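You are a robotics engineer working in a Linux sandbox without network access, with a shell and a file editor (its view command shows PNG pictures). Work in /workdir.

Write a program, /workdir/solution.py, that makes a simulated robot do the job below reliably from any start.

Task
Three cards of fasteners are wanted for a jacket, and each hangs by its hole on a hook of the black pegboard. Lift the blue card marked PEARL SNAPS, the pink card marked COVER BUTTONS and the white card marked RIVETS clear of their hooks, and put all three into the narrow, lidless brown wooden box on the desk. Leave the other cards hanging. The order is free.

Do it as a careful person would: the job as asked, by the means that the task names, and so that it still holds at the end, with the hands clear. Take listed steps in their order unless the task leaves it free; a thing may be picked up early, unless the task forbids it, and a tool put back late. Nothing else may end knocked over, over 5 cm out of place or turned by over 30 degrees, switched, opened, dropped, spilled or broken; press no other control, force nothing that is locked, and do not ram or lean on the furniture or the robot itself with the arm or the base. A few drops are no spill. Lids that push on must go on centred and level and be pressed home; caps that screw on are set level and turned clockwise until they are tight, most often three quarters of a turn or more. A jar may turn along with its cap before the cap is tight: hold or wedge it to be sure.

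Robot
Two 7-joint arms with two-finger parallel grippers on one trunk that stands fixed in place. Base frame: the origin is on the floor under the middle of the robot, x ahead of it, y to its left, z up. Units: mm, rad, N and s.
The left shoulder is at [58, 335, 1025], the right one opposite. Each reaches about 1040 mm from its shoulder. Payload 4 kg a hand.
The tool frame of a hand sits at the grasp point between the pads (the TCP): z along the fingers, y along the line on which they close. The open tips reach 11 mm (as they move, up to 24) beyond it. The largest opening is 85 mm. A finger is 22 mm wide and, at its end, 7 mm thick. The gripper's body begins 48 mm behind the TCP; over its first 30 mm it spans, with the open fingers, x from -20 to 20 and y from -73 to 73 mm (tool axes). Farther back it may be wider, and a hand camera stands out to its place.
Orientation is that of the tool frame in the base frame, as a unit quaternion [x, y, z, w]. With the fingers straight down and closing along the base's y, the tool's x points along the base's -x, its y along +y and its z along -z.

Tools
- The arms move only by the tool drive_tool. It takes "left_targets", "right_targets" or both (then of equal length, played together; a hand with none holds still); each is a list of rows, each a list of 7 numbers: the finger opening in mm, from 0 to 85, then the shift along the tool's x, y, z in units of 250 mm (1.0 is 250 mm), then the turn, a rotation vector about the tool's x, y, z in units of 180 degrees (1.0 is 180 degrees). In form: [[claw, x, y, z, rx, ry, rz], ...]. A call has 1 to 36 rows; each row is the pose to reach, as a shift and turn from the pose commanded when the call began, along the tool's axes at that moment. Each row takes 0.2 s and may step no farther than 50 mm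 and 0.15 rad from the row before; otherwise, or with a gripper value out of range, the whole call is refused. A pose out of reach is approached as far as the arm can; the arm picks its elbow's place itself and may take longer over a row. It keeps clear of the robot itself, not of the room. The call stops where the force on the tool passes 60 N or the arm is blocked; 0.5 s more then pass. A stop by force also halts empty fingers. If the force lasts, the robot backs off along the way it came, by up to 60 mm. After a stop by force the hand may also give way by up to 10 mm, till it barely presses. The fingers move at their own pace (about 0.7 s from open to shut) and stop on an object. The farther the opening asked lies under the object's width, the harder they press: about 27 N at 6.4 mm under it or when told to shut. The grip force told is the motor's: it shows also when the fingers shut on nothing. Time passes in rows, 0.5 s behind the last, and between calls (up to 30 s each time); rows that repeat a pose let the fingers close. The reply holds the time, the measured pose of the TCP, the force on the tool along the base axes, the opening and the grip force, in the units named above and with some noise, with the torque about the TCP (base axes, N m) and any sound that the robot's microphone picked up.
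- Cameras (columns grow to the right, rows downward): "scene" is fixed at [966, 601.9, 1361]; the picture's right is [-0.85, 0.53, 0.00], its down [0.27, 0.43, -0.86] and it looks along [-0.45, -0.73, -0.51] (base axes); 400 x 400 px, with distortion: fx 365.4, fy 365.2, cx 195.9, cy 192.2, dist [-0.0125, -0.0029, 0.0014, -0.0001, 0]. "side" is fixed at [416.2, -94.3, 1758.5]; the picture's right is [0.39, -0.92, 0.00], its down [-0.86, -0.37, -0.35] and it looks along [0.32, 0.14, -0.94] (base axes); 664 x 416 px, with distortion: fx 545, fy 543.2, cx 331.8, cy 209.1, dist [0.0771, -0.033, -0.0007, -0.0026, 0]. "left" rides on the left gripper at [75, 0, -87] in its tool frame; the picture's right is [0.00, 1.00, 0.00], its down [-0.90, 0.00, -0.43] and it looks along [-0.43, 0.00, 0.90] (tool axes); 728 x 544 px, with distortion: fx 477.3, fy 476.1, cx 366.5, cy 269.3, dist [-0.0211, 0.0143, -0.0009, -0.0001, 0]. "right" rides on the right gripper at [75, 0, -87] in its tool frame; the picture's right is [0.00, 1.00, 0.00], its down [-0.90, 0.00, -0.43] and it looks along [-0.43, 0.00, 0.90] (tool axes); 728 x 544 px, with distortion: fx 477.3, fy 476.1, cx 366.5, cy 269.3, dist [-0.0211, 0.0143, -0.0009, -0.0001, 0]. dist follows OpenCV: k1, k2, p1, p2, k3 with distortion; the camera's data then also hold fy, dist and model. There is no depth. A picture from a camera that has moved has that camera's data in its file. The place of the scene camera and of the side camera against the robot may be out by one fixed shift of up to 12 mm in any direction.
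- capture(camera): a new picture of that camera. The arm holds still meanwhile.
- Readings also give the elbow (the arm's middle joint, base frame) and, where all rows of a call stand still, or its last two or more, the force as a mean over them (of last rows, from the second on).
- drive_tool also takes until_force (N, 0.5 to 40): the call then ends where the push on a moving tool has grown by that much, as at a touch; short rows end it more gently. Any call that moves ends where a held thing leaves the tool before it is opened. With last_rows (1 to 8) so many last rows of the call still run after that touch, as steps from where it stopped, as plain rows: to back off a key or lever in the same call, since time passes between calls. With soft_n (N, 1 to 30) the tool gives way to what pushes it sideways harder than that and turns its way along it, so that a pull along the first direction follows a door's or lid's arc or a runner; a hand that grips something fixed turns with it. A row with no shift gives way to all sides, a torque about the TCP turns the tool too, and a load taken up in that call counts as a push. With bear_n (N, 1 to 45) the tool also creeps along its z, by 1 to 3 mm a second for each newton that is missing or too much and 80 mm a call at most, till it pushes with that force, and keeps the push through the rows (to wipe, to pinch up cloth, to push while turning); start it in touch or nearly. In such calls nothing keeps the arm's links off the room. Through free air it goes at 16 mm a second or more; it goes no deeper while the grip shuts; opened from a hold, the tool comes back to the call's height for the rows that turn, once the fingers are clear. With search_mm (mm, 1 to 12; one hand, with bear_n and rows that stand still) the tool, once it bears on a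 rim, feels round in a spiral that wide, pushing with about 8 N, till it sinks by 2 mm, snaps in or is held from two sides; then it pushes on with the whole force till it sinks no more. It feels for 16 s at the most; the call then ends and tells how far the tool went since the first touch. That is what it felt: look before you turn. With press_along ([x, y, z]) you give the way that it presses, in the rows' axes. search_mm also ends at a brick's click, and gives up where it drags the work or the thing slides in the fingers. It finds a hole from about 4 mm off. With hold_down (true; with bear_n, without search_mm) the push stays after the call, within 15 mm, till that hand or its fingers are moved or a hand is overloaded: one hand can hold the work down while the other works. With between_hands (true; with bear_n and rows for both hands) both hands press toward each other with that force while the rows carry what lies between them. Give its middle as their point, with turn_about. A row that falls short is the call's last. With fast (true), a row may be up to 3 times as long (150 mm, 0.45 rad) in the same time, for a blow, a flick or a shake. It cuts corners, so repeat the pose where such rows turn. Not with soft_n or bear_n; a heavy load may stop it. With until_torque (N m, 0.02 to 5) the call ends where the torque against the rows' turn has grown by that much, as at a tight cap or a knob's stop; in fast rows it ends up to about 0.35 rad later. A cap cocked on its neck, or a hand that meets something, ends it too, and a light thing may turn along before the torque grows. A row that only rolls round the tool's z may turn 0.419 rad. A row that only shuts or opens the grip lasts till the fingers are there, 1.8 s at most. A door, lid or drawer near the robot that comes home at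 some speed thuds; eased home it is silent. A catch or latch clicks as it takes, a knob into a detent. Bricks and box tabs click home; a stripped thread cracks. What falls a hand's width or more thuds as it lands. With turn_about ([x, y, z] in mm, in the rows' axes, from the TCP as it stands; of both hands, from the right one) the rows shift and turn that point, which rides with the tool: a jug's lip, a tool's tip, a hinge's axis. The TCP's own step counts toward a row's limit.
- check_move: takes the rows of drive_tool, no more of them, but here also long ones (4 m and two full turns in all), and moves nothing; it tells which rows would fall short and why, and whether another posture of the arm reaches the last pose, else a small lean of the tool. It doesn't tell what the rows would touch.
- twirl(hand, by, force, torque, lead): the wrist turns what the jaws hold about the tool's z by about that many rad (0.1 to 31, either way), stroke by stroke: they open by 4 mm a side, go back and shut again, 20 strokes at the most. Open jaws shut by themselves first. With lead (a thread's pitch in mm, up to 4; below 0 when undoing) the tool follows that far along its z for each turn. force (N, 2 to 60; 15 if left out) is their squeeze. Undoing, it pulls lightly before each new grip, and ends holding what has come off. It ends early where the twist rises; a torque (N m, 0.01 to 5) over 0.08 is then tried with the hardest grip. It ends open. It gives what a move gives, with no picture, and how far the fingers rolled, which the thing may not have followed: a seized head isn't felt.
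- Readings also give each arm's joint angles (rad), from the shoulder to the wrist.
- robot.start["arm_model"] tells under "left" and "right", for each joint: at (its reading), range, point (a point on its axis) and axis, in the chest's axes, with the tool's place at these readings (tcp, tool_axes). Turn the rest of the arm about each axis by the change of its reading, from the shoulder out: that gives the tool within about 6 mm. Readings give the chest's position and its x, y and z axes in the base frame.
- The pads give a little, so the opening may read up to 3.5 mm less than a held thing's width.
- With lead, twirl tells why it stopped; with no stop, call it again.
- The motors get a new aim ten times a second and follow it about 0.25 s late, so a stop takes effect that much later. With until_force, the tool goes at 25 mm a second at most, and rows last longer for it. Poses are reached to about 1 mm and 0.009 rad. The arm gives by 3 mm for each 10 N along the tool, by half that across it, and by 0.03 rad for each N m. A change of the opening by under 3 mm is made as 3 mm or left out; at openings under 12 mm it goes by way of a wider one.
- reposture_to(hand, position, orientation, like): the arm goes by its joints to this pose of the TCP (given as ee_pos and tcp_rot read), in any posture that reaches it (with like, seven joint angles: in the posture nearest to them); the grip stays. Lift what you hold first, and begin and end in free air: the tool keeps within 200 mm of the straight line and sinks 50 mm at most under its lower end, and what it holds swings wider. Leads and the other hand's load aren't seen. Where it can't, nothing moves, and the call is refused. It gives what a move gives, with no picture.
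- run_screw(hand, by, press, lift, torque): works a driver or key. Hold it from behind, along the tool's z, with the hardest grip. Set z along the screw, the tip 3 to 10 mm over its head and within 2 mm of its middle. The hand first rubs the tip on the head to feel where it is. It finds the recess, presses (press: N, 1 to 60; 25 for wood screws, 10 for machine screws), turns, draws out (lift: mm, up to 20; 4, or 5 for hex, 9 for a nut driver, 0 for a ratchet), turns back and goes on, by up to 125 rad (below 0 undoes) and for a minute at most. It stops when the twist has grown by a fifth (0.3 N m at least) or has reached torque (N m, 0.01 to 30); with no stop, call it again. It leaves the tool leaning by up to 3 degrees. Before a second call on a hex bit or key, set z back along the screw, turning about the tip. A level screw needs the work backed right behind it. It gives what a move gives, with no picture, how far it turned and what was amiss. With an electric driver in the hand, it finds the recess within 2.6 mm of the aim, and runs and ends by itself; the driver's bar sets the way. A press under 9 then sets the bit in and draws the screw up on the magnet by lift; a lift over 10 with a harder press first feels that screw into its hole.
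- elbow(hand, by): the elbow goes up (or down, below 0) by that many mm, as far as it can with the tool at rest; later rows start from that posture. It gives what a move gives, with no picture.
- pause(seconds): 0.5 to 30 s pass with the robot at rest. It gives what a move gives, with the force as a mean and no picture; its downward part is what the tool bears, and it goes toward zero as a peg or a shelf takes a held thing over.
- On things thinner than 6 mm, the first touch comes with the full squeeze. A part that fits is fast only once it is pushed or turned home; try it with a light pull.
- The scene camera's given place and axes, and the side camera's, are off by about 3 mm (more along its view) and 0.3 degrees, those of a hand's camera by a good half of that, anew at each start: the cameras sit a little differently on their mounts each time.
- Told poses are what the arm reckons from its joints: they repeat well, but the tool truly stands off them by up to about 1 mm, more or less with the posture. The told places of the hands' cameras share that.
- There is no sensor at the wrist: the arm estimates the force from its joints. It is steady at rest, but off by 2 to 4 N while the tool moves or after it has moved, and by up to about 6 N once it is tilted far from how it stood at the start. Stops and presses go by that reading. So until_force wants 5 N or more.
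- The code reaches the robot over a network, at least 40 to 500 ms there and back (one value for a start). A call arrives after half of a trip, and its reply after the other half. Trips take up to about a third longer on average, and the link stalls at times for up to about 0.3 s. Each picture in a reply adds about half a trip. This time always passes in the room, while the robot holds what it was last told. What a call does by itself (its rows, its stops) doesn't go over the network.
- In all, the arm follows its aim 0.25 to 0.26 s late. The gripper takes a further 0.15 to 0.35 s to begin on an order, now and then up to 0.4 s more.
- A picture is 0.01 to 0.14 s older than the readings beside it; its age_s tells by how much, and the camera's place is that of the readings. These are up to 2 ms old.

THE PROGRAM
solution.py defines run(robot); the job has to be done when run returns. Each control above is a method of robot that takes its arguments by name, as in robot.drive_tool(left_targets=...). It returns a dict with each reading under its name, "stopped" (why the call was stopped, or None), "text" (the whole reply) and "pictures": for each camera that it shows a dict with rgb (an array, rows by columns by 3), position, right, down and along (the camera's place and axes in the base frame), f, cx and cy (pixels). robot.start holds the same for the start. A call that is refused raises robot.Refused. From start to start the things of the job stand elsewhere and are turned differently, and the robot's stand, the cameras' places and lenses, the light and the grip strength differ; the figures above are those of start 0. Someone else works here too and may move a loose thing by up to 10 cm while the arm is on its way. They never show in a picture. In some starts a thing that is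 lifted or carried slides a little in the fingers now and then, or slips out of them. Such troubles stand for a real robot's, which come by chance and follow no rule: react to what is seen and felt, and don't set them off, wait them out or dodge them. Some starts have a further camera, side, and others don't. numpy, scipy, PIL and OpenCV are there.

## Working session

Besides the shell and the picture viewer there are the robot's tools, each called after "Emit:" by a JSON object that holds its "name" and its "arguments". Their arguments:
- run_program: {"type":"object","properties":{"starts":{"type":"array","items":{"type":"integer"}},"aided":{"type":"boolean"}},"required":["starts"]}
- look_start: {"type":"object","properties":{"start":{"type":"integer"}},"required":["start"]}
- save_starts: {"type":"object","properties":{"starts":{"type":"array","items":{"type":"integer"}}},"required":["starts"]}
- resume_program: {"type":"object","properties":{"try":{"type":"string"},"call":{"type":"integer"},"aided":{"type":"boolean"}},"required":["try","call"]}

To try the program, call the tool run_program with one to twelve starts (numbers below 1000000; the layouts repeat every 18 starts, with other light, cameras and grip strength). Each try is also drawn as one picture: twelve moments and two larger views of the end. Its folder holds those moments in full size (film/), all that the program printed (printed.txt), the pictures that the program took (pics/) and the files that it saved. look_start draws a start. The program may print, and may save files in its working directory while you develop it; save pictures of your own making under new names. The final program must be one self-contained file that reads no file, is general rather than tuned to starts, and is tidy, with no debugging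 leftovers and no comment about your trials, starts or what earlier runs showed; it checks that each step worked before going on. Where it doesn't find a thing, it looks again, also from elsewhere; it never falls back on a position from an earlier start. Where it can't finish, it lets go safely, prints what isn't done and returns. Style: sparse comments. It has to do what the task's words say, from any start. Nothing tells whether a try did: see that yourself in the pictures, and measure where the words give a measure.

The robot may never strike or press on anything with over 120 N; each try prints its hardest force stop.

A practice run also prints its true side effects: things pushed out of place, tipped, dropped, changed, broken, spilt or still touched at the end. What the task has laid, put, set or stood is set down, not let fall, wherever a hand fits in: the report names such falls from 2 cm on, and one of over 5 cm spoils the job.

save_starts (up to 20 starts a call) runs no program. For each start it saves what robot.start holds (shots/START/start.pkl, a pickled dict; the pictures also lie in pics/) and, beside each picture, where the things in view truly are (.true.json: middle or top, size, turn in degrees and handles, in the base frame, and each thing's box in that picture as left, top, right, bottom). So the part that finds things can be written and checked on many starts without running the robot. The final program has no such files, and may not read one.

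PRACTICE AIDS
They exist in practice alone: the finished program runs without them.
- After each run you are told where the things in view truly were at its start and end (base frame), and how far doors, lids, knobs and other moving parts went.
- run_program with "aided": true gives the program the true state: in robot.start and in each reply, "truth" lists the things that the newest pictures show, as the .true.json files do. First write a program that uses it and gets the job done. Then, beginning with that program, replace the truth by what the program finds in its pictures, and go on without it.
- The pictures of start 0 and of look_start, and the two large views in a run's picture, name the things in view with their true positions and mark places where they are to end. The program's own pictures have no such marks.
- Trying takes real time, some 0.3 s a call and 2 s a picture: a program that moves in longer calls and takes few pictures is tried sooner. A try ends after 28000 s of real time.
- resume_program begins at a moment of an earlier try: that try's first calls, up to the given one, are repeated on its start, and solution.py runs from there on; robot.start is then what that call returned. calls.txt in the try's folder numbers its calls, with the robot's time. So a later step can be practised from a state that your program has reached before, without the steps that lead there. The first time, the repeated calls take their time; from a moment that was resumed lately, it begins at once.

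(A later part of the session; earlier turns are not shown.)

```bash
cd /workdir; cat src/f_job.py
```

```text
# ---------------------------------------------------------------- taking a card

GRIP_BELOW = 24.0       # a card is pinched at its right edge, this far below its middle
GRIP_DEPTH = 25.0
PITCH_DEG = 32.0
REGRIP_GAP = 20.0


def slanted(R, slant_deg):
    """Tool axes that point down and to the left into a board with axes R, and that way's level part."""
    right, _, out = R.T
    slant, pitch = math.radians(slant_deg), math.radians(PITCH_DEG)
    way = -right * math.cos(slant) - out * math.sin(slant)
    return axes(way * math.cos(pitch) - UP * math.sin(pitch), -UP), way


class Pinch:
    """One finger slips behind a card's edge; the closing fingers then swing the card round on its hook."""

    def __init__(self, board, card, slant_deg):
        out = board.R[:, 2]
        depth = board.to_local(card.p)[2]
        rim = card.to_world([CARD[0], -GRIP_BELOW, -0.8])

        def opened(deg, overlap, behind):
            R, way = slanted(board.R, deg)
            front = R[:, 1] * np.sign(R[:, 1] @ out)
            return Pose(rim + front * (42.5 - behind) + way * overlap - R[:, 2] * tip_reach(85), R)

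        overlap = np.clip((board.to_local(rim)[2] - 15.7) / math.sin(math.radians(slant_deg)), 10, 20)
        self.approach = [opened(slant_deg + 8, -25, 6), opened(slant_deg + 6, 5, 6), opened(slant_deg, overlap, 2)]
        self.standoff = self.approach[0].shifted(board.R @ [-30, 10, 75])

        R, self.way = slanted(board.R, slant_deg - 3)
        self.depth = max(depth + 2, CARD[0] * abs(self.way @ out) + 5)
        swung = Pose(card.p + out * (self.depth - depth), axes(np.cross(UP, self.way), -self.way))
        self.shut = Pose(swung.to_world([CARD[0] - GRIP_DEPTH, -GRIP_BELOW, 0]) - R[:, 2] * tip_reach(3), R)
        self.held = self.shut.inverse() @ swung

    def closing(self, rows):
        parts = np.linspace(0, 1, rows + 1)[1:]
        return [self.approach[-1].blend(self.shut, t) for t in parts], list(85 - 76 * parts)

    def room(self, blocks):
        path, gaps = self.closing(5)
        return min(clearance(carried(hand_balls(gap), pose), blocks)
                   for pose, gap in zip(self.approach + path, [85] * 3 + gaps))


def regrips(card):
    """Pinches on a loose card, the handiest first: the tool's pose, and the card's pose in the tool frame."""
    flips = [np.eye(3)] + [turn(axis, 180) for axis in np.eye(3)]
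    options = itertools.product((32, 15, 48, 64, 80), (20, 14), (0, 25, 45, 52, -25, -45), (1, -1))
    for deg, depth, along, side in options:
        way = turn(UP, side * deg) @ [-1, 0, 0]
        tip = np.array([CARD[0] - depth, side * along, 0])
        if np.any(np.abs(tip - 35 * way) > CARD):
            grip = Pose(tip - way * tip_reach(3), axes(way, np.cross(UP, way)))
            yield from ((Pose(card.p + 3 * UP, card.R @ flip) @ grip, grip.inverse()) for flip in flips)


# ---------------------------------------------------------------- laying a card

@dataclass
class Laying:
    """The card goes in on a long edge, its foot by one wall, and is left to lean on the other."""

    way: int
    side: int
    lean_deg: float
    tilt_deg: float
    along: float

    def card(self, box, level):
        ahead, wall = self.way * box.R[:, 0], self.side * box.R[:, 1]
        R = turn(np.cross(UP, wall), self.lean_deg) @ turn(wall, self.tilt_deg) @ axes(np.cross(UP, ahead), UP)
        foot = (CARD * [[-1, -1, 0], [-1, 1, 0]]) @ R.T
        height = WALL - BOX[2] + level - foot[:, 2].min()
        return Pose(box.p + ahead * self.along + UP * height - wall * (28 + (foot @ wall).min()), R)

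    def poses(self, box, level, held):
        """The tool's poses over the box and in it."""
        down = self.card(box, level) @ held.inverse()
        return down.shifted(UP * (90 - level) + 10 * self.side * box.R[:, 1]), down


LAYINGS = [Laying(*way) for way in itertools.product((1, -1), (1, -1), (20, 26, 32), (0, -7, 7, -14, 14), (0, -12, 12))]


def box_walls(box):
    x, y, z = BOX
    return [block(box, s * np.array(a), s * np.array(b)) for s in (-1, 1)
            for a, b in (([-x, y - WALL, -z], [x, y, z]), ([x - WALL, -y, -z], [x, y, z]))]


# ---------------------------------------------------------------- the job

class Job:
    def __init__(self, robot):
        self.robot = robot
        self.hand, self.watcher = Arm(robot, "right"), Arm(robot, "left")
        self.board = None       # x to the right, y up, z out; its origin level with the top row of hooks
        self.boxes = []         # the poses in which the box has stood
        self.watched = None     # the watcher's view when the box was last measured
        self.tint = None        # of the box's inside at that time
        self.false_alarms = 0   # how often in a row the box, measured again, had not moved
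        self.places = {}        # where each wanted card was last seen hanging
        self.laid = []
        self.lean = None        # the way that the cards in the box lean
        self.standing = []      # what stands on the desk, as measured for a fallen card
        for arm in (self.hand, self.watcher):
            if arm.side in robot.start["pictures"] and arm.gap > 84.5:
                arm.mount_errors.append(mount_error(robot.start["pictures"][arm.side], arm.pose))

    @property
    def box(self):
        return self.boxes[-1]

    def look(self, arm):
        reply = self.robot.capture(camera=arm.side)
        note_truth(self, reply)  # DEBUG
        picture = reply["pictures"][arm.side]
        if arm.gap > 84.5 and len(arm.mount_errors) < 3:
            arm.mount_errors.append(mount_error(picture, arm.pose))
        error = np.median(arm.mount_errors or [np.zeros(3)], axis=0)
        return View(picture, arm.pose.R @ error).hide(self.hand.body()).hide(self.watcher.body())

    def held_card(self):
        """Balls that cover the card in the fingers, if there is one."""
        return np.empty((0, 4)) if self.hand.held is None else card_cover(self.hand.pose @ self.hand.held)

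    def fixtures(self, depth=48.0):
        """The pegboard with cards this far out, its hooks and the trays over them."""
        reaches = [(-2000, 1000, depth), (-5, 6, HOOK_LENGTH + 1), (-ROW_PITCH - 5, -ROW_PITCH + 6, HOOK_LENGTH + 1),
                   (46, 225, 85)]
        return [block(self.board, [-2000, low, -500], [2000, high, out]) for low, high, out in reaches]

    def surroundings(self):
        return self.fixtures() + self.standing + [block(self.watcher.pose, [-60, -75, -330], [105, 75, 15])]

    def ways(self, goal):
        """What the hand must avoid on its way to goal, and places that the wrist may go by."""
        hand, out = self.hand, self.board.R[:, 2]
        desk = block(Pose(np.zeros(3), np.eye(3)), [-2000, -2000, 0], [2000, 2000, DESK_HEIGHT + 2 * BOX[2]])
        middle = (hand.wrist_of(hand.aim) + hand.wrist_of(goal)) / 2
        near, far = hand.shoulder + [220, 0, 430], hand.shoulder + [350, 200, 370]
        hubs = [[middle + 100 * out], [middle + 100 * UP], [middle + 170 * out + 80 * UP], [near], [far], [near, far]]
        return self.surroundings() + [desk], hubs

    def reaches(self, goal):
        return self.hand.route(goal, *self.ways(goal)) is not None

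    def go(self, goal):
        if not self.hand.travel(goal, *self.ways(goal)):
            raise Trouble("the hand did not get where it should")

    def look_from(self, pose):
        self.go(pose)
        return self.look(self.hand)

    # ---- finding things

    def survey(self):
        """Finds the pegboard with the watcher, draws the hand back from it, and finds the box."""
        watcher = self.watcher
        watcher.move(watcher.aim.shifted(UP * max(0.0, DESK_HEIGHT + 430 - watcher.aim.p[2])))
        for yaw, eye in itertools.product((-68, -40, -90, -10), ([480, 35, 265], [400, -100, 300])):
            eye = watcher.shoulder + eye
            if not watcher.travel(aiming(eye, eye + turn(UP, yaw) @ [1, 0, -0.93], UP), [], []):
                continue
            view = self.look(watcher)
            cards = find_cards(view)
            if len(cards) >= 3:
                break
        else:
            raise Trouble("the pegboard was not found")
        R = upright(np.median([card.R[:, 2] for card in cards], axis=0))
        top = max(cards, key=lambda card: card.p[2])
        depth = np.mean([(card.p - top.p) @ R[:, 2] for card in cards]) - 42
        self.board = Pose(top.p + R @ [0, HOLE_UP - 4, depth], R)
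        self.places = {title_of(view, card, 0.3): card for card in cards}
        trace("survey", len(cards), list(self.places), self.board.p, R[:, 2])  # DEBUG

        hand = self.hand
        short = 220 - self.board.to_local(hand.aim.p)[2]
        if not hand.move(hand.aim.shifted(R[:, 2] * max(0.0, short)), gap=85):
            raise Trouble("the hand could not back away from the pegboard")
        ray = view.eye.R[:, 2]
        ahead = Pose(view.eye.p + ray * (DESK_HEIGHT + BOX[2] - view.eye.p[2]) / ray[2], np.eye(3))
        box, score = find_box(view, ahead, 280)
        trace("box guess", box.p, score)  # DEBUG
        self.measure_box(box if score > 0.4 else ahead, likely=score > 0.4)

    def overhead(self, spot, rise):
        """Where the hand sees a spot on the desk from above, and past a held card."""
        out, back = self.board.R[:, 2], unit((self.hand.shoulder - spot) * [1, 1, 0])
        eye = spot + 120 * back + rise * UP
        eye += out * max(0.0, 190 - self.board.to_local(eye)[2])
        aside = np.cross(UP, back) * math.copysign(0 if self.hand.held is None else 120, np.cross(back, UP) @ out)
        return aiming(eye, spot + 50 * back + aside, -back)

    def look_down(self, spot, rise):
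        """The watcher's view and the hand's of a spot on the desk."""
        self.go(self.overhead(spot, rise))
        post = aiming((self.watcher.aim @ HAND_CAMERA).p, spot + 70 * UP, UP)
        if self.watcher.aim.apart(post)[1] > 0.12:
            self.watcher.travel(post, [], [])
        return [self.look(arm).hide(self.held_card()) for arm in (self.watcher, self.hand)]

    def measure_box(self, near, likely=True):
        """Looks for the box from above, at near if that is likely and then around it, till two looks agree."""
        looks = [(near, True)] * int(likely) + [(near.shifted(self.board.R[:, 0] * x), False) for x in (0, 180, -150)]
        for _ in range(9):
            if not looks:
                break
            guess, close = looks.pop(0)
            try:
                watched, view = self.look_down(guess.p, 360 if close else 480)
            except Trouble:
                continue
            box, score = find_box(view, guess, 130 if close else 240)
            trace("box", close, box.p, score, box_error(self, box))  # DEBUG
            agreed = close and box_moved(box, guess) < 25
            if agreed and score > 0.5:
                stood = self.boxes and box_moved(box, self.box) < 20 and box_unmoved(self.watched, watched, self.box)
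                if not stood:
                    self.boxes.append(box)
                self.watched, self.tint = watched, tint_inside(view, self.box)
                return
            if not agreed and score > 0.42:
                looks.insert(0, (box, True))
        raise Trouble("the wooden box was not found")

    def face(self, title):
        """Looks along the pegboard till the card is read; gives that view, the card and all cards in it."""
        known = [card.p for name, card in self.places.items() if name] or [self.board.to_world([0, -HOLE_UP, 40])]
        spots = [np.mean(known, axis=0) + self.board.R @ [HOOK_PITCH * i, -ROW_PITCH * row, 0]
                 for row in (0, 0.5) for i in (1, 0, 2.5, -1.5)]
        tried = 0
        while spots:
            own = title in self.places and tried < 2
            spot = self.places[title].p + self.board.R @ [-40 * tried, 0, 0] if own else spots.pop(0)
            tried += own
            try:
                view = self.look_from(aiming(spot + self.board.R @ [60, 10, 290], spot + 40 * UP, -UP))
            except Trouble:
                continue
            cards = find_cards(view)
            read = {title_of(view, card, 0.5): card for card in cards}
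            trace("face", title, len(cards), list(read))  # DEBUG
            self.places.update(read)
            if title in read and abs((read[title].p - spot) @ self.board.R[:, 0]) < 70:
                return view, read[title], cards
        raise Trouble("it was not found on the pegboard")

    def measure(self, title):
        """Measures the card and the board behind it from two sides; gives the card and its neighbours."""
        front, card, cards = self.face(title)
        others = [other for other in cards if other is not card]
        R = slanted(self.board.R, 58)[0] @ HAND_CAMERA.R
        slant = self.look_from(Pose(card.p - 235 * R[:, 2], R) @ HAND_CAMERA.inverse())
        card = fit_hanging([slant, front], card, (2, 1.5, 1, 0.5, 0.25))
        if min(support(view, card_outline, card, 0.25, 2)[0] for view in (front, slant)) < 0.75:
            raise Trouble("two looks at the card did not agree")
        plane = board_behind([front, slant], card, self.board.R)
        trace("card", card.p, rotvec(self.board.R.T @ card.R) * 57.3, plane and plane.to_local(card.p), plane and plane.R[:, 2], card_error(self, card, plane))  # DEBUG
        if plane is not None:
            self.board = Pose(plane.p + UP * (self.board.p[2] - plane.p[2]), plane.R)
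        if abs(card.p[2] + HOLE_UP - self.board.p[2]) < 20:
            self.board.p[2] = card.p[2] + HOLE_UP
        return card, others

    # ---- taking a card

    def plan_pinch(self, card, others):
        """The flattest slant that keeps the hand off the board and off the other cards."""
        blocks = self.fixtures(0.0)[::3] + [block(other, -CARD - 1, CARD + 1) for other in others]
        hook = self.board.to_local(card.p)[0]
        blocks += [block(self.board, [hook + x - 2, y - 3, 0], [hook + x + 2, y + 5, HOOK_LENGTH])
                   for x in (0, HOOK_PITCH) for y in (0, -ROW_PITCH)]
        pinches = [Pinch(self.board, card, deg) for deg in range(38, 58, 2)]
        rooms = [min(pinch.room(blocks), 5.5) for pinch in pinches]
        trace("pinch", 38 + 2 * np.argmax(rooms), np.array(rooms))  # DEBUG
        if max(rooms) < 0:
            raise Trouble("there is no room for the fingers beside it")
        return pinches[int(np.argmax(rooms))]

    def fetch(self, title):
        """Pinches the card and draws it off its hook; if that fails, leaves it hanging."""
        hand = self.hand
        hand.fingers(85)
        pinch = self.plan_pinch(*self.measure(title))
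        self.go(pinch.standoff)
        if not (hand.move(pinch.approach[0], mm=20) and hand.move(*pinch.approach[1:], mm=8, rad=0.04)):
            hand.move(pinch.approach[0], pinch.standoff, mm=10)
            raise Trouble("the fingers met something beside it")
        path, gaps = pinch.closing(18)
        if hand.play(path + path[-1:], gaps + gaps[-1:]) and hand.fingers(0) and hand.holds():
            out, start = self.board.R[:, 2], hand.aim
            free = start.shifted(out * (HOOK_LENGTH + 13 - pinch.depth) + 3.5 * UP)
            if hand.move(start.shifted(3 * out + 1.5 * UP), free, mm=4) and hand.holds():
                hand.held = pinch.held
                hand.move(free.shifted(self.board.R @ [-30, 0, 58]), mm=30)
                return
            hand.move(start, mm=4, until_force=10)
        hand.fingers(14)
        clear = hand.aim.shifted(-45 * pinch.way)
        hand.move(clear, clear.shifted(70 * self.board.R[:, 2]), mm=8)
        raise Trouble("it did not come off its hook")

    # ---- laying a card

    def level(self, laying):
        """How high over the box's floor the card's foot is let go."""
        crossing = self.lean is not None and laying.side * self.box.R[:, 1] @ self.lean < 0
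        return 4 + 3.5 * len(self.laid) + 28 * crossing

    def poses(self, laying):
        return laying.poses(self.box, self.level(laying), self.hand.held)

    def clutter(self):
        """Where other things may stand on the desk: beyond the box, as seen from the pegboard."""
        begin = self.board.to_local(self.box.p)[2] + np.abs(self.board.R[:, 2] @ self.box.R) @ BOX + 15
        return [block(self.board, [-2000, -2000, begin], [2000, DESK_HEIGHT + 140 - self.board.p[2], 2000])]

    def cost(self, laying):
        """Low for a steep, level card let go near the floor, with room for the hand and the joints."""
        hand, (above, down) = self.hand, self.poses(laying)
        slack, room = np.min(list(hand.rehearse([above, down], self.surroundings())), axis=0)
        balls = carried(hand_balls(12), down)
        inner, outer = clearance(balls, box_walls(self.box)), clearance(balls, self.clutter())
        if slack < 0.05 or room < 5 or inner < 3:
            return math.inf
        awkward = laying.lean_deg + 0.22 * laying.tilt_deg ** 2 + 0.4 * abs(laying.along) + 2 * self.level(laying)
        tight = 60 * max(0, 0.4 - slack) + max(0, 25 - room) + 2 * max(0, 7 - inner) + 0.5 * max(0, 10 - outer)
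        return awkward + tight + 3 * hand.aim.apart(above)[1]

    def best_laying(self, shunned=()):
        """The best way to lay the held card that the arm can reach, or None."""
        costs = np.array([self.cost(laying) + 30 * shunned.count(laying) for laying in LAYINGS])
        best = [LAYINGS[i] for i in np.argsort(costs)[:12] if math.isfinite(costs[i])]
        return next((laying for laying in best if self.reaches(self.poses(laying)[0])), None)

    def come_over_box(self, shunned=()):
        laying = self.best_laying(shunned)
        if laying is None:
            raise Trouble("the hand can't reach into the box")
        trace("laying", laying, self.cost(laying))  # DEBUG
        self.go(self.poses(laying)[0])
        return laying

    def box_stands(self, view):
        """Whether the watcher's view shows the box where it was, unless it has twice been wrong about that."""
        return self.false_alarms > 1 or box_unmoved(self.watched, view.hide(self.held_card()), self.box)

    def watch(self):
        """The watcher sees how the card sits in the fingers, and whether the box still stands where it did."""
        hand = self.hand
        hand.check_hold()
        view = self.look(self.watcher)
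        card = hand.pose @ hand.held
        if abs(card.R[:, 2] @ unit(card.p - view.eye.p)) > 0.35:
            held = fit_held(view, hand.pose, hand.held)
            trace("held", held and held.p, held and rotvec(hand.held.R.T @ held.R) * 57.3, held_error(self, held))  # DEBUG
            hand.held = held or hand.held
        return self.box_stands(view)

    def lower(self, laying):
        """Lowers the card and lets it go; if it is stopped short or the box has moved, lifts it again."""
        hand, (above, down) = self.hand, self.poses(laying)
        hand.move(above, down.blend(above, 0.12), down, mm=5, until_force=8)
        if not hand.holds() or hand.pose.p[2] - down.p[2] > 12 or not self.box_stands(self.look(self.watcher)):
            hand.move(above, mm=12)
            hand.check_hold()
            return False
        self.lean = laying.side * self.box.R[:, 1]
        self.let_go()
        return True

    def let_go(self):
        hand = self.hand
        upward = (hand.aim @ hand.held).R[:, 0]
        hand.held = None
        hand.fingers(12)
        hand.move(hand.aim.shifted(35 * upward), mm=4)
        hand.move(hand.aim.shifted(25 * upward + 30 * UP), mm=25)

    def show(self):
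        """Holds the card high over the box, with its face to the watcher."""
        out = max(0.0, 190 - self.board.to_local(self.box.p)[2])
        shown = Pose(self.box.p + self.board.R @ [10, 235, out], slanted(self.board.R, 45)[0])
        if self.reaches(shown):
            self.go(shown)

    def lay(self):
        """Lays the held card in the box, which is measured again if in doubt."""
        self.false_alarms = 0
        stands, shunned = self.watch(), []
        for _ in range(5):
            if not stands:
                before = self.box
                self.measure_box(before)
                self.false_alarms += 1
                if box_moved(before, self.box) > 10:
                    self.false_alarms, shunned = 0, []
            laying = self.come_over_box(shunned)
            stands = self.watch()
            if stands:
                if self.lower(laying):
                    return
                shunned.append(laying)
                stands = False
        raise Trouble("it did not go into the box")

    def set_down(self):
        """Gives a card up where the box stands or stood, which is clear of other things."""
        for box in self.boxes[::-1]:
            self.boxes.append(box)
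            try:
                laying = self.come_over_box()
            except Trouble:
                continue
            self.hand.move(self.poses(laying)[1], mm=5, until_force=8)
            self.let_go()
            return
        raise Trouble("there is no place to set the card down")

    # ---- picking up a fallen card

    def find_fallen(self, title):
        """Looks down from three places, and then from higher up; gives the card's pose, or None, and the desk."""
        x, y, _ = self.board.to_local(self.box.p)
        for rise in (340, 450):
            poses = [self.overhead(self.board.to_world([x + aside, y, out]), rise)
                     for aside, out in ((0, 130), (-130, 220), (0, 330))]
            views = [self.look_from(pose) for pose in poses if self.reaches(pose)]
            if len(views) > 1:
                desk = Desk(views, self.board, self.box)
                card, score = desk.find_card(WANTED[title])
                trace("fallen", len(views), score, card and self.board.to_local(card.p), card and card.R[:, 2], fallen_error(self, card))  # DEBUG
                if score > 0.4:
                    return card, desk
        return None, None

    def can_follow(self, path, blocks):
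        found = self.hand.rehearse(steps(path[0], path, 25, 0.3), blocks)
        return all(slack > 0.08 and room > 3 for slack, room in found) and self.reaches(path[0])

    def can_lay(self, held):
        self.hand.held = held
        laying = self.best_laying()
        self.hand.held = None
        return laying is not None

    def plan_regrip(self, card, blocks):
        """The way in to the roomiest pinch on a loose card and the card's pose in the tool frame, or None."""
        balls = hand_balls(REGRIP_GAP)
        rooms = [(min(clearance(carried(balls, tool), blocks), 6), tool, held) for tool, held in regrips(card)]
        for room, tool, held in sorted(rooms, key=lambda option: -option[0]):
            back = tool.shifted(-45 * tool.R[:, 2])
            path = [back.shifted(UP * max(20, DESK_HEIGHT + 200 - back.p[2])), back, tool]
            if room > 3 and self.can_follow(path, blocks) and self.can_lay(held):
                return path, held
        return None

    def plan_slide(self, card, desk, blocks):
        """The tool's way over and onto a flat card, and with it to a place at the desk's edge that allows a pinch."""
        away = unit((card.p - self.hand.shoulder) * [1, 1, 0])
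        options = itertools.product((0, -25, 25), (0.45, 0.6, 0.8), (0, -25), (135, 90, 270))
        tools = [Pose(desk.top.R @ [-12, aside, 14], axes(turn(UP, yaw) @ away * lean - UP, turn(UP, roll) @ away))
                 for aside, lean, yaw, roll in options]
        for track in desk.tracks(card, [block(self.box, -BOX, BOX)] + self.fixtures(0.0) + self.standing):
            paths = ([Pose(pose.p + tool.p - tool.R[:, 2] * tip_reach(0), tool.R) for pose in track] for tool in tools)
            paths = ([path[0].shifted(130 * UP), *path] for path in paths)
            path = next((path for path in paths if self.can_follow(path, blocks)), None)
            trace("slide", path is not None, [self.board.to_local(pose.p)[::2] for pose in track])  # DEBUG
            if path and self.plan_regrip(track[-1], blocks):
                return path
        raise Trouble("it has fallen where it can't be slid to the desk's edge")

    def slide(self, path):
        """Presses the shut finger tips lightly on the card and draws it along the desk."""
        hand, (above, over, *onward) = self.hand, path
        self.go(above)
        hand.fingers(0)
        if hand.move(over, mm=15, until_force=12) and not hand.move(over.shifted(-20 * UP), mm=2, until_force=6):
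            track = [hand.aim] * 3 + [hand.aim.shifted((pose.p - over.p) * [1, 1, 0]) for pose in onward]
            hand.move(*track, mm=10, bear_n=10, press_along=(-UP @ over.R).tolist())
        hand.move(hand.aim.shifted(15 * UP), hand.aim.shifted(140 * UP), mm=20)

    def retrieve(self, title):
        """Pinches a card that has fallen beside the box or onto it; one that lies flat is slid to the edge first."""
        hand = self.hand
        for _ in range(3):
            hand.fingers(85)
            card, desk = self.find_fallen(title)
            if card is None:
                return
            inside = self.box.to_local(card.p)
            if np.all(np.abs(inside) < BOX - 15):
                self.lean = -card.R[:, 2] * np.sign(card.R[2, 2])
                return
            flat = card.p[2] < DESK_HEIGHT + 12
            if flat:
                card = Pose(card.p + UP * (DESK_HEIGHT + CARD[2] - card.p[2]), axes(UP, card.R[:, 0]))
            self.standing = [desk.standing(card)]
            blocks = [desk.slab(), block(self.box, -BOX, BOX)] + self.surroundings()
            hand.fingers(REGRIP_GAP)
            plan = self.plan_regrip(card, blocks)
            trace("regrip", plan and plan[1].inverse().p, plan and plan[1].inverse().R[:, 2], desk.edge, self.board.to_local(self.standing[0][0].p)[2] - self.standing[0][1][1])  # DEBUG
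            if plan:
                return self.regrip(*plan)
            if not flat:
                break
            self.slide(self.plan_slide(card, desk, blocks))
        raise Trouble("it has fallen where it can't be picked up")

    def regrip(self, path, held):
        hand, start, (above, back, tool) = self.hand, self.hand.aim, path
        self.go(above)
        if hand.move(back, tool, mm=5, until_force=10) and hand.fingers(0) and hand.holds():
            hand.held = held
            hand.move(hand.aim.shifted(20 * UP), mm=5)
            hand.move(hand.aim.shifted(UP * (DESK_HEIGHT + 200 - hand.aim.p[2])), mm=25)
            if self.best_laying() is None:
                self.go(start)
            return
        hand.fingers(REGRIP_GAP)
        hand.move(*([back] if hand.aim.apart(tool)[0] < 45 else []), above, mm=12)
        raise Trouble("it has fallen, and the fingers missed it")

    # ---- the whole

    def bring(self, title):
        """Takes one card to the box, from its hook or from where it has fallen, till it is seen lying there."""
        hand, tint, hanging, self.standing = self.hand, self.tint, True, []
        for attempt in range(6):
            try:
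                if hand.held is None and hanging and attempt < 4:
                    self.fetch(title)
                    hanging = False
                    self.show()
                elif hand.held is None:
                    self.retrieve(title)
                if hand.held is not None:
                    self.lay()
                hand.fingers(85)
                self.measure_box(self.box)
                trace("inside", title, tint, self.tint)  # DEBUG
                if np.linalg.norm(self.tint - tint) > 0.1:
                    self.laid.append(title)
                    return
                trouble = "it is not seen in the box or on the desk"
            except (Trouble, self.robot.Refused) as error:
                trace("bring trouble", error)  # DEBUG
                trouble = error
                if not hand.holds():
                    hand.held = None
        print(f"{title}: {trouble}")
        if hand.held is not None:
            self.set_down()

    def work(self):
        self.survey()
        for title in WANTED:
            self.bring(title)


def run(robot):
    job = Job(robot)
    try:
        job.work()
    except (Trouble, robot.Refused) as error:
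        print(f"Stopped: {error}")
    missing = [title for title in WANTED if title not in job.laid]
    print(f"Not in the box: {', '.join(missing)}" if missing else "All three cards are in the box.")
```

```bash
cd /workdir; cat src/c_see.py src/d_find.py src/e_box.py src/e_fallen.py
```

```text
# ---------------------------------------------------------------- pictures

class View:
    """A picture with its camera. Colours are in hundreds of levels, and NaN where nothing is seen."""

    def __init__(self, picture, shift=0.0):
        self.rgb = np.asarray(picture["rgb"], np.uint8)
        self.eye = Pose(np.array(picture["position"], float) + shift,
                        np.column_stack([picture["right"], picture["down"], picture["along"]]).astype(float))
        self.focal = np.array([picture["f"], picture.get("fy", picture["f"])], float)
        self.centre = np.array([picture["cx"], picture["cy"]], float)
        self.dist = np.array(picture.get("dist", np.zeros(5)), float)
        self.hidden = np.zeros(self.rgb.shape[:2], np.uint8)
        self.image = cv2.GaussianBlur(self.rgb / np.float32(100), (0, 0), 0.7)

    def hide(self, balls):
        """Masks what these balls cover."""
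        local = self.eye.to_local(balls[:, :3])
        seen = (local[:, 2] > balls[:, 3] + 25) & (np.abs(local[:, :2]).max(axis=1) < 1.5 * local[:, 2])
        for (x, y), r in zip(self.project(balls[seen, :3]), (balls[seen, 3] + 1.5) * self.focal[0] / local[seen, 2]):
            cv2.circle(self.hidden, (int(x), int(y)), int(r) + 2, 1, -1)
        self.image[self.hidden > 0] = np.nan
        return self

    def project(self, points):
        local = self.eye.to_local(points)
        flat = np.clip(local[..., :2] / np.maximum(local[..., 2:], 1), -1.6, 1.6)
        x, y = flat[..., 0], flat[..., 1]
        k1, k2, p1, p2, k3 = self.dist
        r = np.minimum(x * x + y * y, 1.2)
        grow = 1 + r * (k1 + r * (k2 + r * k3))
        bent = [x * grow + 2 * p1 * x * y + p2 * (r + 2 * x * x), y * grow + p1 * (r + 2 * y * y) + 2 * p2 * x * y]
        return np.stack(bent, axis=-1) * self.focal + self.centre

    def ray(self, pixel):
        return unit(self.eye.R @ [*((pixel - self.centre) / self.focal), 1.0])

    def pixel_size(self, point):
        return self.eye.to_local(point)[2] / self.focal[0]

    def sample(self, points):
        grid = self.project(points).reshape(len(points), -1, 2).astype(np.float32)
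        return cv2.remap(self.image, grid, None, cv2.INTER_LINEAR, borderValue=(math.nan,) * 3).reshape(points.shape)

    def flatten(self, plane, half, step):
        """What lies in the x-y plane of a pose; columns run along its x and rows along its y."""
        x, y = np.meshgrid(*(np.arange(-round(h / step), round(h / step) + 1) * step for h in half))
        return self.sample(plane.to_world(np.dstack([x, y, 0 * x])))


def edge(a, b, across, pieces, sign=0):
    """An edge as short pieces: (points, the way across, +1 if that way is darker or 0 if unknown)."""
    points = np.linspace(a, b, 5 * pieces).reshape(pieces, 5, 3)
    return [(piece, np.array(across, float), sign) for piece in points]


def edge_strength(view, edges, places, turns, blur):
    """For each placing of the edges, how sharp a step the picture shows at each piece."""
    points, across, signs = (np.array(part) for part in zip(*edges))
    reach = max(blur, 0.8 * view.pixel_size(places[0] + turns[0] @ points.mean(axis=(0, 1))))
    sides = np.array([points + k * reach * across[:, None] for k in (-1, 1, -2.5, 2.5)])
    world = (sides.reshape(-1, 3) @ turns.transpose(0, 2, 1) + places[:, None]).reshape(-1, *sides.shape)
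    colours = view.sample(world)
    step = (colours[:, 0] - colours[:, 1] - 0.3 * (colours[:, 2] - colours[:, 3])).mean(axis=2)
    return np.where(signs, np.maximum(step.mean(axis=2), 0), np.sqrt((step ** 2).mean(axis=2)))


def fit(views, outline, pose, moves, sizes, knee=0.6):
    """Shifts and turns a pose until its outline lies on the edges in the views.

    outline(eye) lists the edges seen from eye, in the thing's own axes. Each of moves is a shift and a
    turn (base axes) that displaces the outline by about 1 mm; sizes are the search steps, coarse to fine.
    Edges much stronger than knee all count alike.
    """
    span = {1: 12, 2: 8, 3: 3, 4: 2}[len(moves)]
    grid = np.array(sorted(itertools.product(range(-span, span + 1), repeat=len(moves)), key=np.linalg.norm))
    for size in sizes:
        tries = size * grid @ np.array(moves, float)
        places, turns = pose.p + tries[:, :3], Rotation.from_rotvec(tries[:, 3:]).as_matrix() @ pose.R
        score = 0
        for view in views:
            strength = edge_strength(view, outline(pose.to_local(view.eye.p)), places, turns, 0.7 * size)
            strength = np.where(np.isnan(strength), strength[0], strength)[:, ~np.isnan(strength[0])]
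            score += (strength / (strength + knee)).sum(axis=1)
        best = int(np.argmax(score))
        pose = Pose(places[best], turns[best])
    return pose


def support(view, outline, pose, least, blur=1.2):
    """The share of the outline's visible pieces that show a step of at least this strength, and their number."""
    strength = edge_strength(view, outline(pose.to_local(view.eye.p)), pose.p[None], pose.R[None], blur)[0]
    seen = strength[~np.isnan(strength)]
    return (seen > least).sum() / max(1, len(seen)), len(seen)


def likeness(views, plane, half, step, darker=math.inf):
    """How alike two views show the fine pattern of a plane, up to 1; only of its parts darker than that."""
    grains = []
    for view in views:
        grey = view.flatten(plane, half, step).mean(axis=2)
        level = np.log(grey + 0.1)
        grain = cv2.GaussianBlur(level, (5, 5), 1) - cv2.GaussianBlur(level, (13, 13), 3)
        unfit = cv2.dilate((~(grey < darker)).astype(np.uint8), np.ones((13, 13), np.uint8))
        grains.append(np.where(unfit, np.nan, np.clip(grain, -0.06, 0.06)))
    both = ~np.isnan(grains[0] + grains[1])
    return np.corrcoef(grains[0][both], grains[1][both])[0, 1] if both.mean() > 0.05 and both.sum() > 250 else -1.0


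def shift(direction):
    return [*direction, 0, 0, 0]


def spin(axis, radius):
    return [0, 0, 0, *(np.asarray(axis) / radius)]


def finger_outline(_eye):
    """The edges of the wide open fingers that the hand's own camera sees, in the tool frame."""
    edges = []
    for s in (-1, 1):
        edges += edge([11, s * 49.25, -24], [11, s * 49.25, 4], [0, s, 0], 3, 1)
        edges += edge([11, s * 44.15, -24], [11, s * 44.15, 4], [0, -s, 0], 3, 1)
        edges += edge([11, s * 44.6, -26.5], [11, s * 48.8, -26.5], [0, 0, -1], 3, 1)
        edges += edge([9, s * 42.6, -26.5], [-5, s * 42.6, -26.5], [0, 0, -1], 1)
        edges += edge([-11, s * 42.6, -18], [-11, s * 42.6, 4], [-1, 0, 0], 2)
    return edges


def mount_error(picture, tool):
    """How far a hand's camera sits from its told place (tool axes), going by the wide open fingers."""
    view = View(picture)
    view.image = np.log(view.image + 0.12)
    seen = fit([view], finger_outline, tool, [shift(a) for a in tool.R.T], (2, 1, 0.5, 0.25, 0.12))
    return -tool.to_local(seen.p)


# ---------------------------------------------------------------- cards

def card_outline(eye, sign=1):
    edges = []
    for axis, pieces in ((0, 6), (1, 4)):
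        for s in (-1, 1):
            across, along = s * np.eye(3)[axis], np.eye(3)[1 - axis] * (CARD[1 - axis] - 3)
            back = (eye @ across > CARD[axis]) == (eye[2] > 0)
            middle = across * CARD + [0, 0, -CARD[2] if back else CARD[2]]
            edges += edge(middle - along, middle + along, across, pieces, sign)
    return edges


def upright(normal):
    """The axes of a card or board that faces this way: right, up, out."""
    return axes(normal * [1, 1, 0], np.cross(UP, normal))


def fit_hanging(views, pose, sizes=(3, 2, 1, 0.5, 0.25)):
    depth = unit(pose.p - views[0].eye.p)
    across = axes(depth, UP).T[:2]
    moves = [shift(across[0]), shift(across[1]), shift(2.5 * depth), spin(UP, 30)]
    return fit(views, card_outline, pose, moves, sizes)


def card_from_corners(view, corners):
    """The upright card whose corners are seen at these pixels, or None if no card looks like that."""
    middle = corners.mean(axis=0)
    ray = view.ray(middle)
    place = view.eye.p + ray * view.focal[0] * math.sqrt(3 * CARD[0] * CARD[1] / cv2.contourArea(corners))
    model = CARD * [[-1, -1, 0], [-1, 1, 0], [1, 1, 0], [1, -1, 0]]

    def posed(q):
        return Pose(q[:3], turn(UP, q[3]) @ upright(-ray))

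    rough = view.project(posed([*place, 0] * np.ones(4)).to_world(model))
    rings = [np.roll(ring, k, axis=0) for ring in (corners, corners[::-1]) for k in range(4)]
    ring = min(rings, key=lambda r: np.linalg.norm(r - rough))
    best = min((least_squares(lambda q: (view.project(posed(q).to_world(model)) - ring).ravel(), [*place, yaw])
                for yaw in (-30, 30)), key=lambda found: found.cost)
    size = np.linalg.norm(ring[0] - ring[2])
    return posed(best.x) if np.abs(best.fun).max() < 1.5 + 0.015 * size and abs(best.x[3]) < 68 else None


def find_cards(view):
    """The upright cards that stand out from a dark ground in one view."""
    bright = np.where(view.hidden, 0, cv2.GaussianBlur(view.rgb, (0, 0), 0.8).max(axis=2))
    found = []
    for level in (75, 105, 140, 175):
        mask = cv2.morphologyEx((bright > level).astype(np.uint8), cv2.MORPH_OPEN, np.ones((3, 3), np.uint8))
        for contour in cv2.findContours(mask, cv2.RETR_LIST, cv2.CHAIN_APPROX_SIMPLE)[0]:
            hull = cv2.convexHull(contour).astype(np.float32)
            area = cv2.contourArea(hull)
            if area < 500 or len(hull) < 4 or cv2.contourArea(contour) < 0.85 * area:
                continue
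            corners = cv2.approxPolyDP(hull, 0.03 * cv2.arcLength(hull, True), True)[:, 0]
            if len(corners) != 4 or any(cv2.pointPolygonTest(hull, view.project(c.p), False) > 0 for c in found):
                continue
            pose = card_from_corners(view, corners)
            if pose is None or not 120 < np.linalg.norm(pose.p - view.eye.p) < 1200:
                continue
            pose = fit_hanging([view], pose, (2, 1.5, 1, 0.5))
            share, seen = support(view, card_outline, pose, 0.25, 2)
            if share >= 0.8 and seen >= 14:
                found.append(pose)
    return found


def fit_held(view, tool, held):
    """Where a pinched card sits in the tool frame, or None if the view doesn't show it there."""
    def outline(eye):
        return card_outline(eye, 0)

    x, y, z = tool.R.T
    guesses = [Pose(held.p, turn([0, 1, 0], deg) @ held.R) for deg in (0, -20, 20)]
    fits = [fit([view], outline, tool @ guess, [shift(x), shift(z), spin(y, 50)], (4, 3, 2, 1, 0.5), 0.3)
            for guess in guesses]
    (share, seen), pose = max(((support(view, outline, pose, 0.12), pose) for pose in fits), key=lambda f: f[0])
    return tool.inverse() @ pose if share >= 0.75 and seen >= 10 else None


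def has_colour(view, card, name):
    face = view.flatten(card, CARD[:2] - 4, 3).reshape(-1, 3)
    face = face[~np.isnan(face[:, 0])]
    if len(face) < 40:
        return False
    red, green, blue = rgb = np.median(face, axis=0)
    return {"blue": blue > 1.06 * red,
            "pink": red > 1.05 * green and green > 0.5 * red and green - blue < 0.6 * (red - green),
            "white": min(rgb) > 0.68 * max(rgb)}[name]


def lettering(title, width):
    """A picture of the title in bold capitals, this many pixels wide, light on dark."""
    sheet = np.zeros((120, 80 * len(title) + 40), np.uint8)
    x = 20
    for letter in title:
        cv2.putText(sheet, letter, (x, 90), cv2.FONT_HERSHEY_SIMPLEX, 3, 255, 11, cv2.LINE_AA)
        x += 26 if letter == " " else cv2.getTextSize(letter, cv2.FONT_HERSHEY_SIMPLEX, 3, 5)[0][0]
    x, y, w, h = cv2.boundingRect(sheet)
    return cv2.resize(sheet[y:y + h, x:x + w], (width, round(0.95 * h * width / w)), interpolation=cv2.INTER_AREA)


def title_match(view, pose, title):
    """How well the words at the head of a card match the title, up to 1."""
    head = pose @ Pose(np.array([0, 34.5, CARD[2]]), turn([1, 0, 0], 180))
    ink = -view.flatten(head, (36, 11), 1 / 3).mean(axis=2)
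    if np.isnan(ink).any():
        return 0.0

    def strokes(image):
        return cv2.GaussianBlur(image - image.mean(axis=1, keepdims=True), (0, 0), 1.5)

    return max(cv2.matchTemplate(strokes(ink)[:, 3:-3], strokes(lettering(title, width).astype(np.float32)),
                                 cv2.TM_CCOEFF_NORMED).max() for width in range(180, 202, 3))


def title_of(view, card, least):
    """The wanted title that a card bears and whose colour it has, or None."""
    return next((title for title, colour in WANTED.items()
                 if has_colour(view, card, colour) and title_match(view, card, title) > least), None)


def board_behind(views, card, R):
    """The plane behind a card on which the pegboard's holes agree between two views, or None."""
    def agreement(plane):
        return likeness(views, plane, (230, 150), 2, 0.72)

    plane = max((Pose(card.p - R[:, 2] * depth, R) for depth in np.arange(6, HOOK_LENGTH, 2.0)), key=agreement)
    for size in (1.0, 0.5):
        plane = max((Pose(plane.p + plane.R[:, 2] * size * i, turn(UP, 0.4 * size * j) @ plane.R)
                     for i in (-1, 0, 1) for j in (-1, 0, 1)), key=agreement)
    return plane if agreement(plane) > 0.4 else None


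# ---------------------------------------------------------------- the box

def box_outline(eye):
    """The near walls' inner edges, which count double, and both edges and the feet of the far walls."""
    inner, rim, floor = BOX - WALL, BOX[2] - 0.8, WALL - BOX[2] + 2
    edges = []
    for axis, pieces in ((0, 4), (1, 8)):
        for s in (-1, 1):
            across, along = s * np.eye(3)[axis], np.eye(3)[1 - axis] * (inner[1 - axis] - 2)

            def line(out, z, sign=0):
                return edge(across * out + UP * z - along, across * out + UP * z + along, -across, pieces, sign)

            if eye @ across > inner[axis] - 4:
                edges += 2 * line(inner[axis] + 0.5, rim)
                continue
            edges += line(BOX[axis] - 0.5, rim) + line(inner[axis] - 2, rim, 1)
            for piece in line(inner[axis], floor):
                at_rim = piece[0] + (eye - piece[0]) * (rim - floor) / (eye[2] - floor)
                if np.all(np.abs(at_rim[:, :2]) < inner[:2]) and np.all(at_rim @ across > 3 - inner[axis]):
                    edges.append(piece)
    return edges


def fit_box(view, pose):
    along, across, turning = shift(pose.R[:, 0]), shift(pose.R[:, 1]), spin(UP, 70)
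    for moves in ([across, turning], [along], [across, turning]):
        pose = fit([view], box_outline, pose, moves, [1.4], 0.1)
    return fit([view], box_outline, pose, [along, across, turning], (1, 0.5), 0.15)


def box_score(view, pose):
    """How well a view bears out a box here, up to 1: crisp edges, and wood all round the rim."""
    corners = (BOX - [WALL / 2, WALL / 2, 0]) * [[-1, -1, 1], [1, -1, 1], [1, 1, 1], [-1, 1, 1]]
    colours = view.sample(pose.to_world([np.linspace(corners[i - 1], corners[i], 20) for i in range(4)]))
    colours = colours[~np.isnan(colours[..., 0])]
    if len(colours) < 40:
        return 0.0
    crisp = np.mean([support(view, box_outline, pose, least)[0] for least in (0.02, 0.04, 0.08)])
    return crisp * wooden(colours).mean()


def wooden(colours):
    red, green, blue = np.moveaxis(colours, -1, 0)
    return (red > 1.12 * green) & (green > 1.12 * blue) & (red > 0.25)


def box_guesses(view, around, radius, count):
    """The likeliest places of the box with its middle at the height of around, best first."""
    step, found = 3.0, []
    for yaw in range(0, 180, 4):
        plane = Pose(around + UP * BOX[2], turn(UP, yaw))
        image = view.flatten(plane, radius + BOX[:2] + 15, step)
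        grey = np.log(image.mean(axis=2) + 0.2)
        wood = np.where(np.isnan(grey), 0.7, wooden(image))
        eye = plane.to_local(view.eye.p)
        place = np.meshgrid(*((np.arange(n) - n // 2) * step for n in grey.shape[::-1]))
        score, brown = 0, 0
        for axis in (0, 1):
            window = [1, 1]
            window[1 - axis] = round(2 * (BOX[1 - axis] - WALL) / step) | 1

            def at(values, out):
                return np.roll(values, -round(out / step), axis=1 - axis)

            rise = np.nan_to_num(np.clip(at(grey, step) - at(grey, -step), -0.3, 0.3))
            rise, timber = cv2.blur(rise, window), cv2.blur(wood, window)
            for s in (-1, 1):
                near = s * (eye[axis] - place[axis]) > BOX[axis] - WALL
                lip = np.where(near, at(rise, s * (BOX[axis] - WALL)), at(rise, s * BOX[axis]))
                score += np.sqrt(np.abs(lip))
                brown += at(timber, s * (BOX[axis] - WALL / 2)) / 4
        middle = np.nan_to_num(grey, nan=np.nanmedian(grey))
        hollow = cv2.blur(middle, (65, 29)) * 65 * 29 - cv2.blur(middle, (57, 23)) * 57 * 23
        hollow = hollow / (65 * 29 - 57 * 23) - cv2.blur(middle, (49, 17))
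        score = (score + 2 * np.minimum(np.abs(hollow), 0.3)) * brown ** 2 * (np.hypot(*place) < radius)
        for _ in range(2):
            _, best, _, (i, j) = cv2.minMaxLoc(score)
            found.append((best, Pose(around + plane.R @ [place[0][j, i], place[1][j, i], 0], plane.R)))
            cv2.circle(score, (i, j), 8, 0, -1)
    guesses = []
    for _, pose in sorted(found, key=lambda f: -f[0]):
        if len(guesses) < count and all(box_moved(pose, other) > 20 for other in guesses):
            guesses.append(pose)
    return guesses


def box_moved(a, b):
    """How far the ends of the box lie apart between two poses."""
    return np.linalg.norm(a.p - b.p) + BOX[0] * abs(a.R[:, 0] @ b.R[:, 1])


def find_box(view, near, radius):
    """The box's pose within radius of the pose near, and its score."""
    fits = [fit_box(view, guess) for guess in [near] + box_guesses(view, near.p, radius, 4)]
    return max(((pose, box_score(view, pose)) for pose in fits), key=lambda found: found[1])


def box_unmoved(before, now, box):
    """Whether two views from one place show an end of the box just the same."""
    ends = [Pose(box.to_world([s * (BOX[0] - 15), 0, BOX[2]]), box.R) for s in (-1, 1)]
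    trace("unmoved?", *[likeness([before, now], end, (36, 60), 1.5) for end in ends])  # DEBUG
    return max(likeness([before, now], end, (36, 60), 1.5) for end in ends) > 0.75


def tint_inside(view, box):
    """The shares of red and of blue, against green, in what lies uppermost in the box."""
    colours = view.flatten(box.shifted(-5 * UP), (55, 22), 3).reshape(-1, 3)
    return np.nanmedian(colours[:, [0, 2]] / (colours[:, [1]] + 0.01), axis=0)
# ---------------------------------------------------------------- a card that has fallen

class Desk:
    """Views from above, laid flat on the desk: x runs to the right along the pegboard, y towards it."""

    HALF, STEP = np.array([320, 280]), 2

    def __init__(self, views, board, box):
        right, _, out = board.R.T
        middle = box.p + out * (self.HALF[1] - board.to_local(box.p)[2])
        self.top = Pose(middle + UP * (DESK_HEIGHT - middle[2]), axes(UP, right))
        self.views, self.box = views, self.top.inverse() @ box
        self.eyes = [self.top.to_local(view.eye.p) for view in views]
        self.x, self.y = (np.arange(-half, half + 1, self.STEP) for half in self.HALF)
        wood = wooden(self.images()).mean(axis=(0, 1))
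        self.edge = self.x[np.argmin(np.gradient(cv2.GaussianBlur(wood, (1, 7), 1.2).ravel()))]

    def images(self):
        return np.array([view.flatten(self.top, self.HALF, self.STEP) for view in self.views])

    def slab(self):
        return block(self.top, [-2000, -2000, -500], [self.edge, 2000, 0])

    def standing(self, card):
        """A block for what stands on the desk where the bare wood beyond the box ends."""
        box = carried(beads([-75, 0, 0], [75, 0, 0], 58), self.top @ self.box)
        for view in self.views:
            view.hide(card_cover(card)).hide(box)
        strip = self.images()[:, :, (self.edge - 190 < self.x) & (self.x < self.edge - 70)]
        covered = (~np.isnan(strip[..., 0]) & ~wooden(strip)).any(axis=0).mean(axis=1) > 0.2
        end = max(self.y[covered & (self.y < self.box.p[1])], default=self.y[0])
        return block(self.top, [-2000, -2000, 0], [self.edge - 40, end, 140])

    def votes(self, image, colour):
        """1 where the image has this colour, -1 on wood and in the dark, and 0 where it doesn't tell."""
        red, green, blue = np.moveaxis(image, -1, 0)
        card = (blue > 0.75 * green) & (red + blue > 0.8)
        name = np.select([blue > 1.03 * red, red + blue > 2.19 * green], ["blue", "pink"], "white")
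        votes = np.select([np.isnan(red) | (self.x > self.edge), card], [0, name == colour], -1)
        return cv2.GaussianBlur(votes.astype(np.float32), (0, 0), 2)

    def in_sight(self, points, eye):
        """Which points the box's walls don't hide from the eye."""
        points, eye = self.box.to_local(points), self.box.to_local(eye)
        below = np.maximum(BOX[2] - points[..., 2:], 0)
        to_rim = (eye - points)[..., :2] * below / (eye[2] - points[..., 2:])
        beyond = np.array([(np.abs(points[..., :2] + t * to_rim) - BOX[:2]).max(axis=-1) for t in (0, 0.5, 1)])
        return (below[..., 0] == 0) | (beyond > 0).all(axis=0) | (beyond < -WALL).all(axis=0)

    def unrest(self, points):
        """How far a card with these points floats over the desk or the box, or cuts into them."""
        local = self.box.to_local(points)
        beyond = (np.abs(local[..., :2]) - BOX[:2]).max(axis=-1)
        in_wall = np.minimum(WALL / 2 - np.abs(beyond + WALL / 2), BOX[2] - local[..., 2])
        low = (points[..., 2] - WALL * (beyond < 0)).min(axis=1)
        on_rim = points[..., 2].min(axis=1) - 2 * BOX[2]
        return np.minimum(np.abs(low - 3), np.abs(on_rim - 2)) + np.maximum(in_wall, 0).sum(axis=1)

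    def find_card(self, colour):
        """The pose in which a card best covers this colour in all views, and how well, up to 1."""
        votes = [self.votes(image, colour) for image in self.images()]
        grid = (np.indices((9, 14, 1)).reshape(3, -1).T - [4, 6.5, 0]) * 2 * CARD / [7, 12, 1]
        inset = (CARD - np.abs(grid))[:, :2].min(axis=1)
        weights = np.select([inset < 0, inset < 10], [-1, 1], 0.4)

        def scores(places, turns):
            points = grid @ turns.as_matrix().transpose(0, 2, 1) + places[:, None]
            total = 0
            for eye, vote in zip(self.eyes, votes):
                flat = (eye + (points - eye) * eye[2] / (eye[2] - points[..., 2:]))[..., :2]
                shown = cv2.remap(vote, np.float32((flat + self.HALF) / self.STEP), None, cv2.INTER_LINEAR)
                total += np.where(self.in_sight(points, eye), shown * weights, 0.3 * np.abs(weights)).sum(axis=1)
            return total / len(votes) / np.abs(weights).sum() - 0.004 * self.unrest(points[:, inset > 0])

        rng, n = np.random.default_rng(0), 6000
        rows, columns = np.nonzero(cv2.erode(votes[0], np.ones((5, 5))) > 0.4)
        if not len(rows):
            return None, 0.0
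        spots = np.column_stack([self.x[columns], self.y[rows], 0 * rows])[rng.integers(len(rows), size=n)]
        places = spots + (self.eyes[0] - spots) * rng.uniform(0, 2.2 * BOX[2], (n, 1)) / self.eyes[0][2]
        turns = Rotation.from_euler("ZXZ", rng.random((n, 3)) ** [1, 2, 1] * [360, 80, 180], degrees=True)
        for size in np.geomspace(14, 0.4, 36):
            parents = np.tile(np.argsort(-scores(places, turns))[:40], 15)
            kicks = rng.normal(0, size, (len(parents), 6)) * np.linspace(0, 1, len(parents))[:, None]
            places, turns = places[parents] + kicks[:, :3], Rotation.from_rotvec(kicks[:, 3:] / 45) * turns[parents]
        return self.top @ Pose(places[0], turns[0].as_matrix()), scores(places[:1], turns[:1])[0]

    def tracks(self, card, blocks):
        """Ways along which a flat card may slide to the edge, the freest and shortest first."""
        x, y, z = self.top.to_local(card.p)
        enough = min(4, clearance(card_balls(card), blocks) - 1)

        def room(track):
            return min(enough, *(clearance(card_balls(pose), blocks) for pose in steps(card, track, 10, 1)))

        tracks = []
        for end in y + np.array(sorted(range(-160, 161, 20), key=abs)):
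            ways = [[(x, y), *via, (self.edge - 12, end)] for via in ([], [(x, end)], [(x - 60, y), (x - 60, end)])]
            tracks.append(max(([Pose(self.top.to_world([*at, z]), card.R) for at in way] for way in ways), key=room))
        return [track for track in sorted(tracks, key=room, reverse=True) if room(track) > -20]
```

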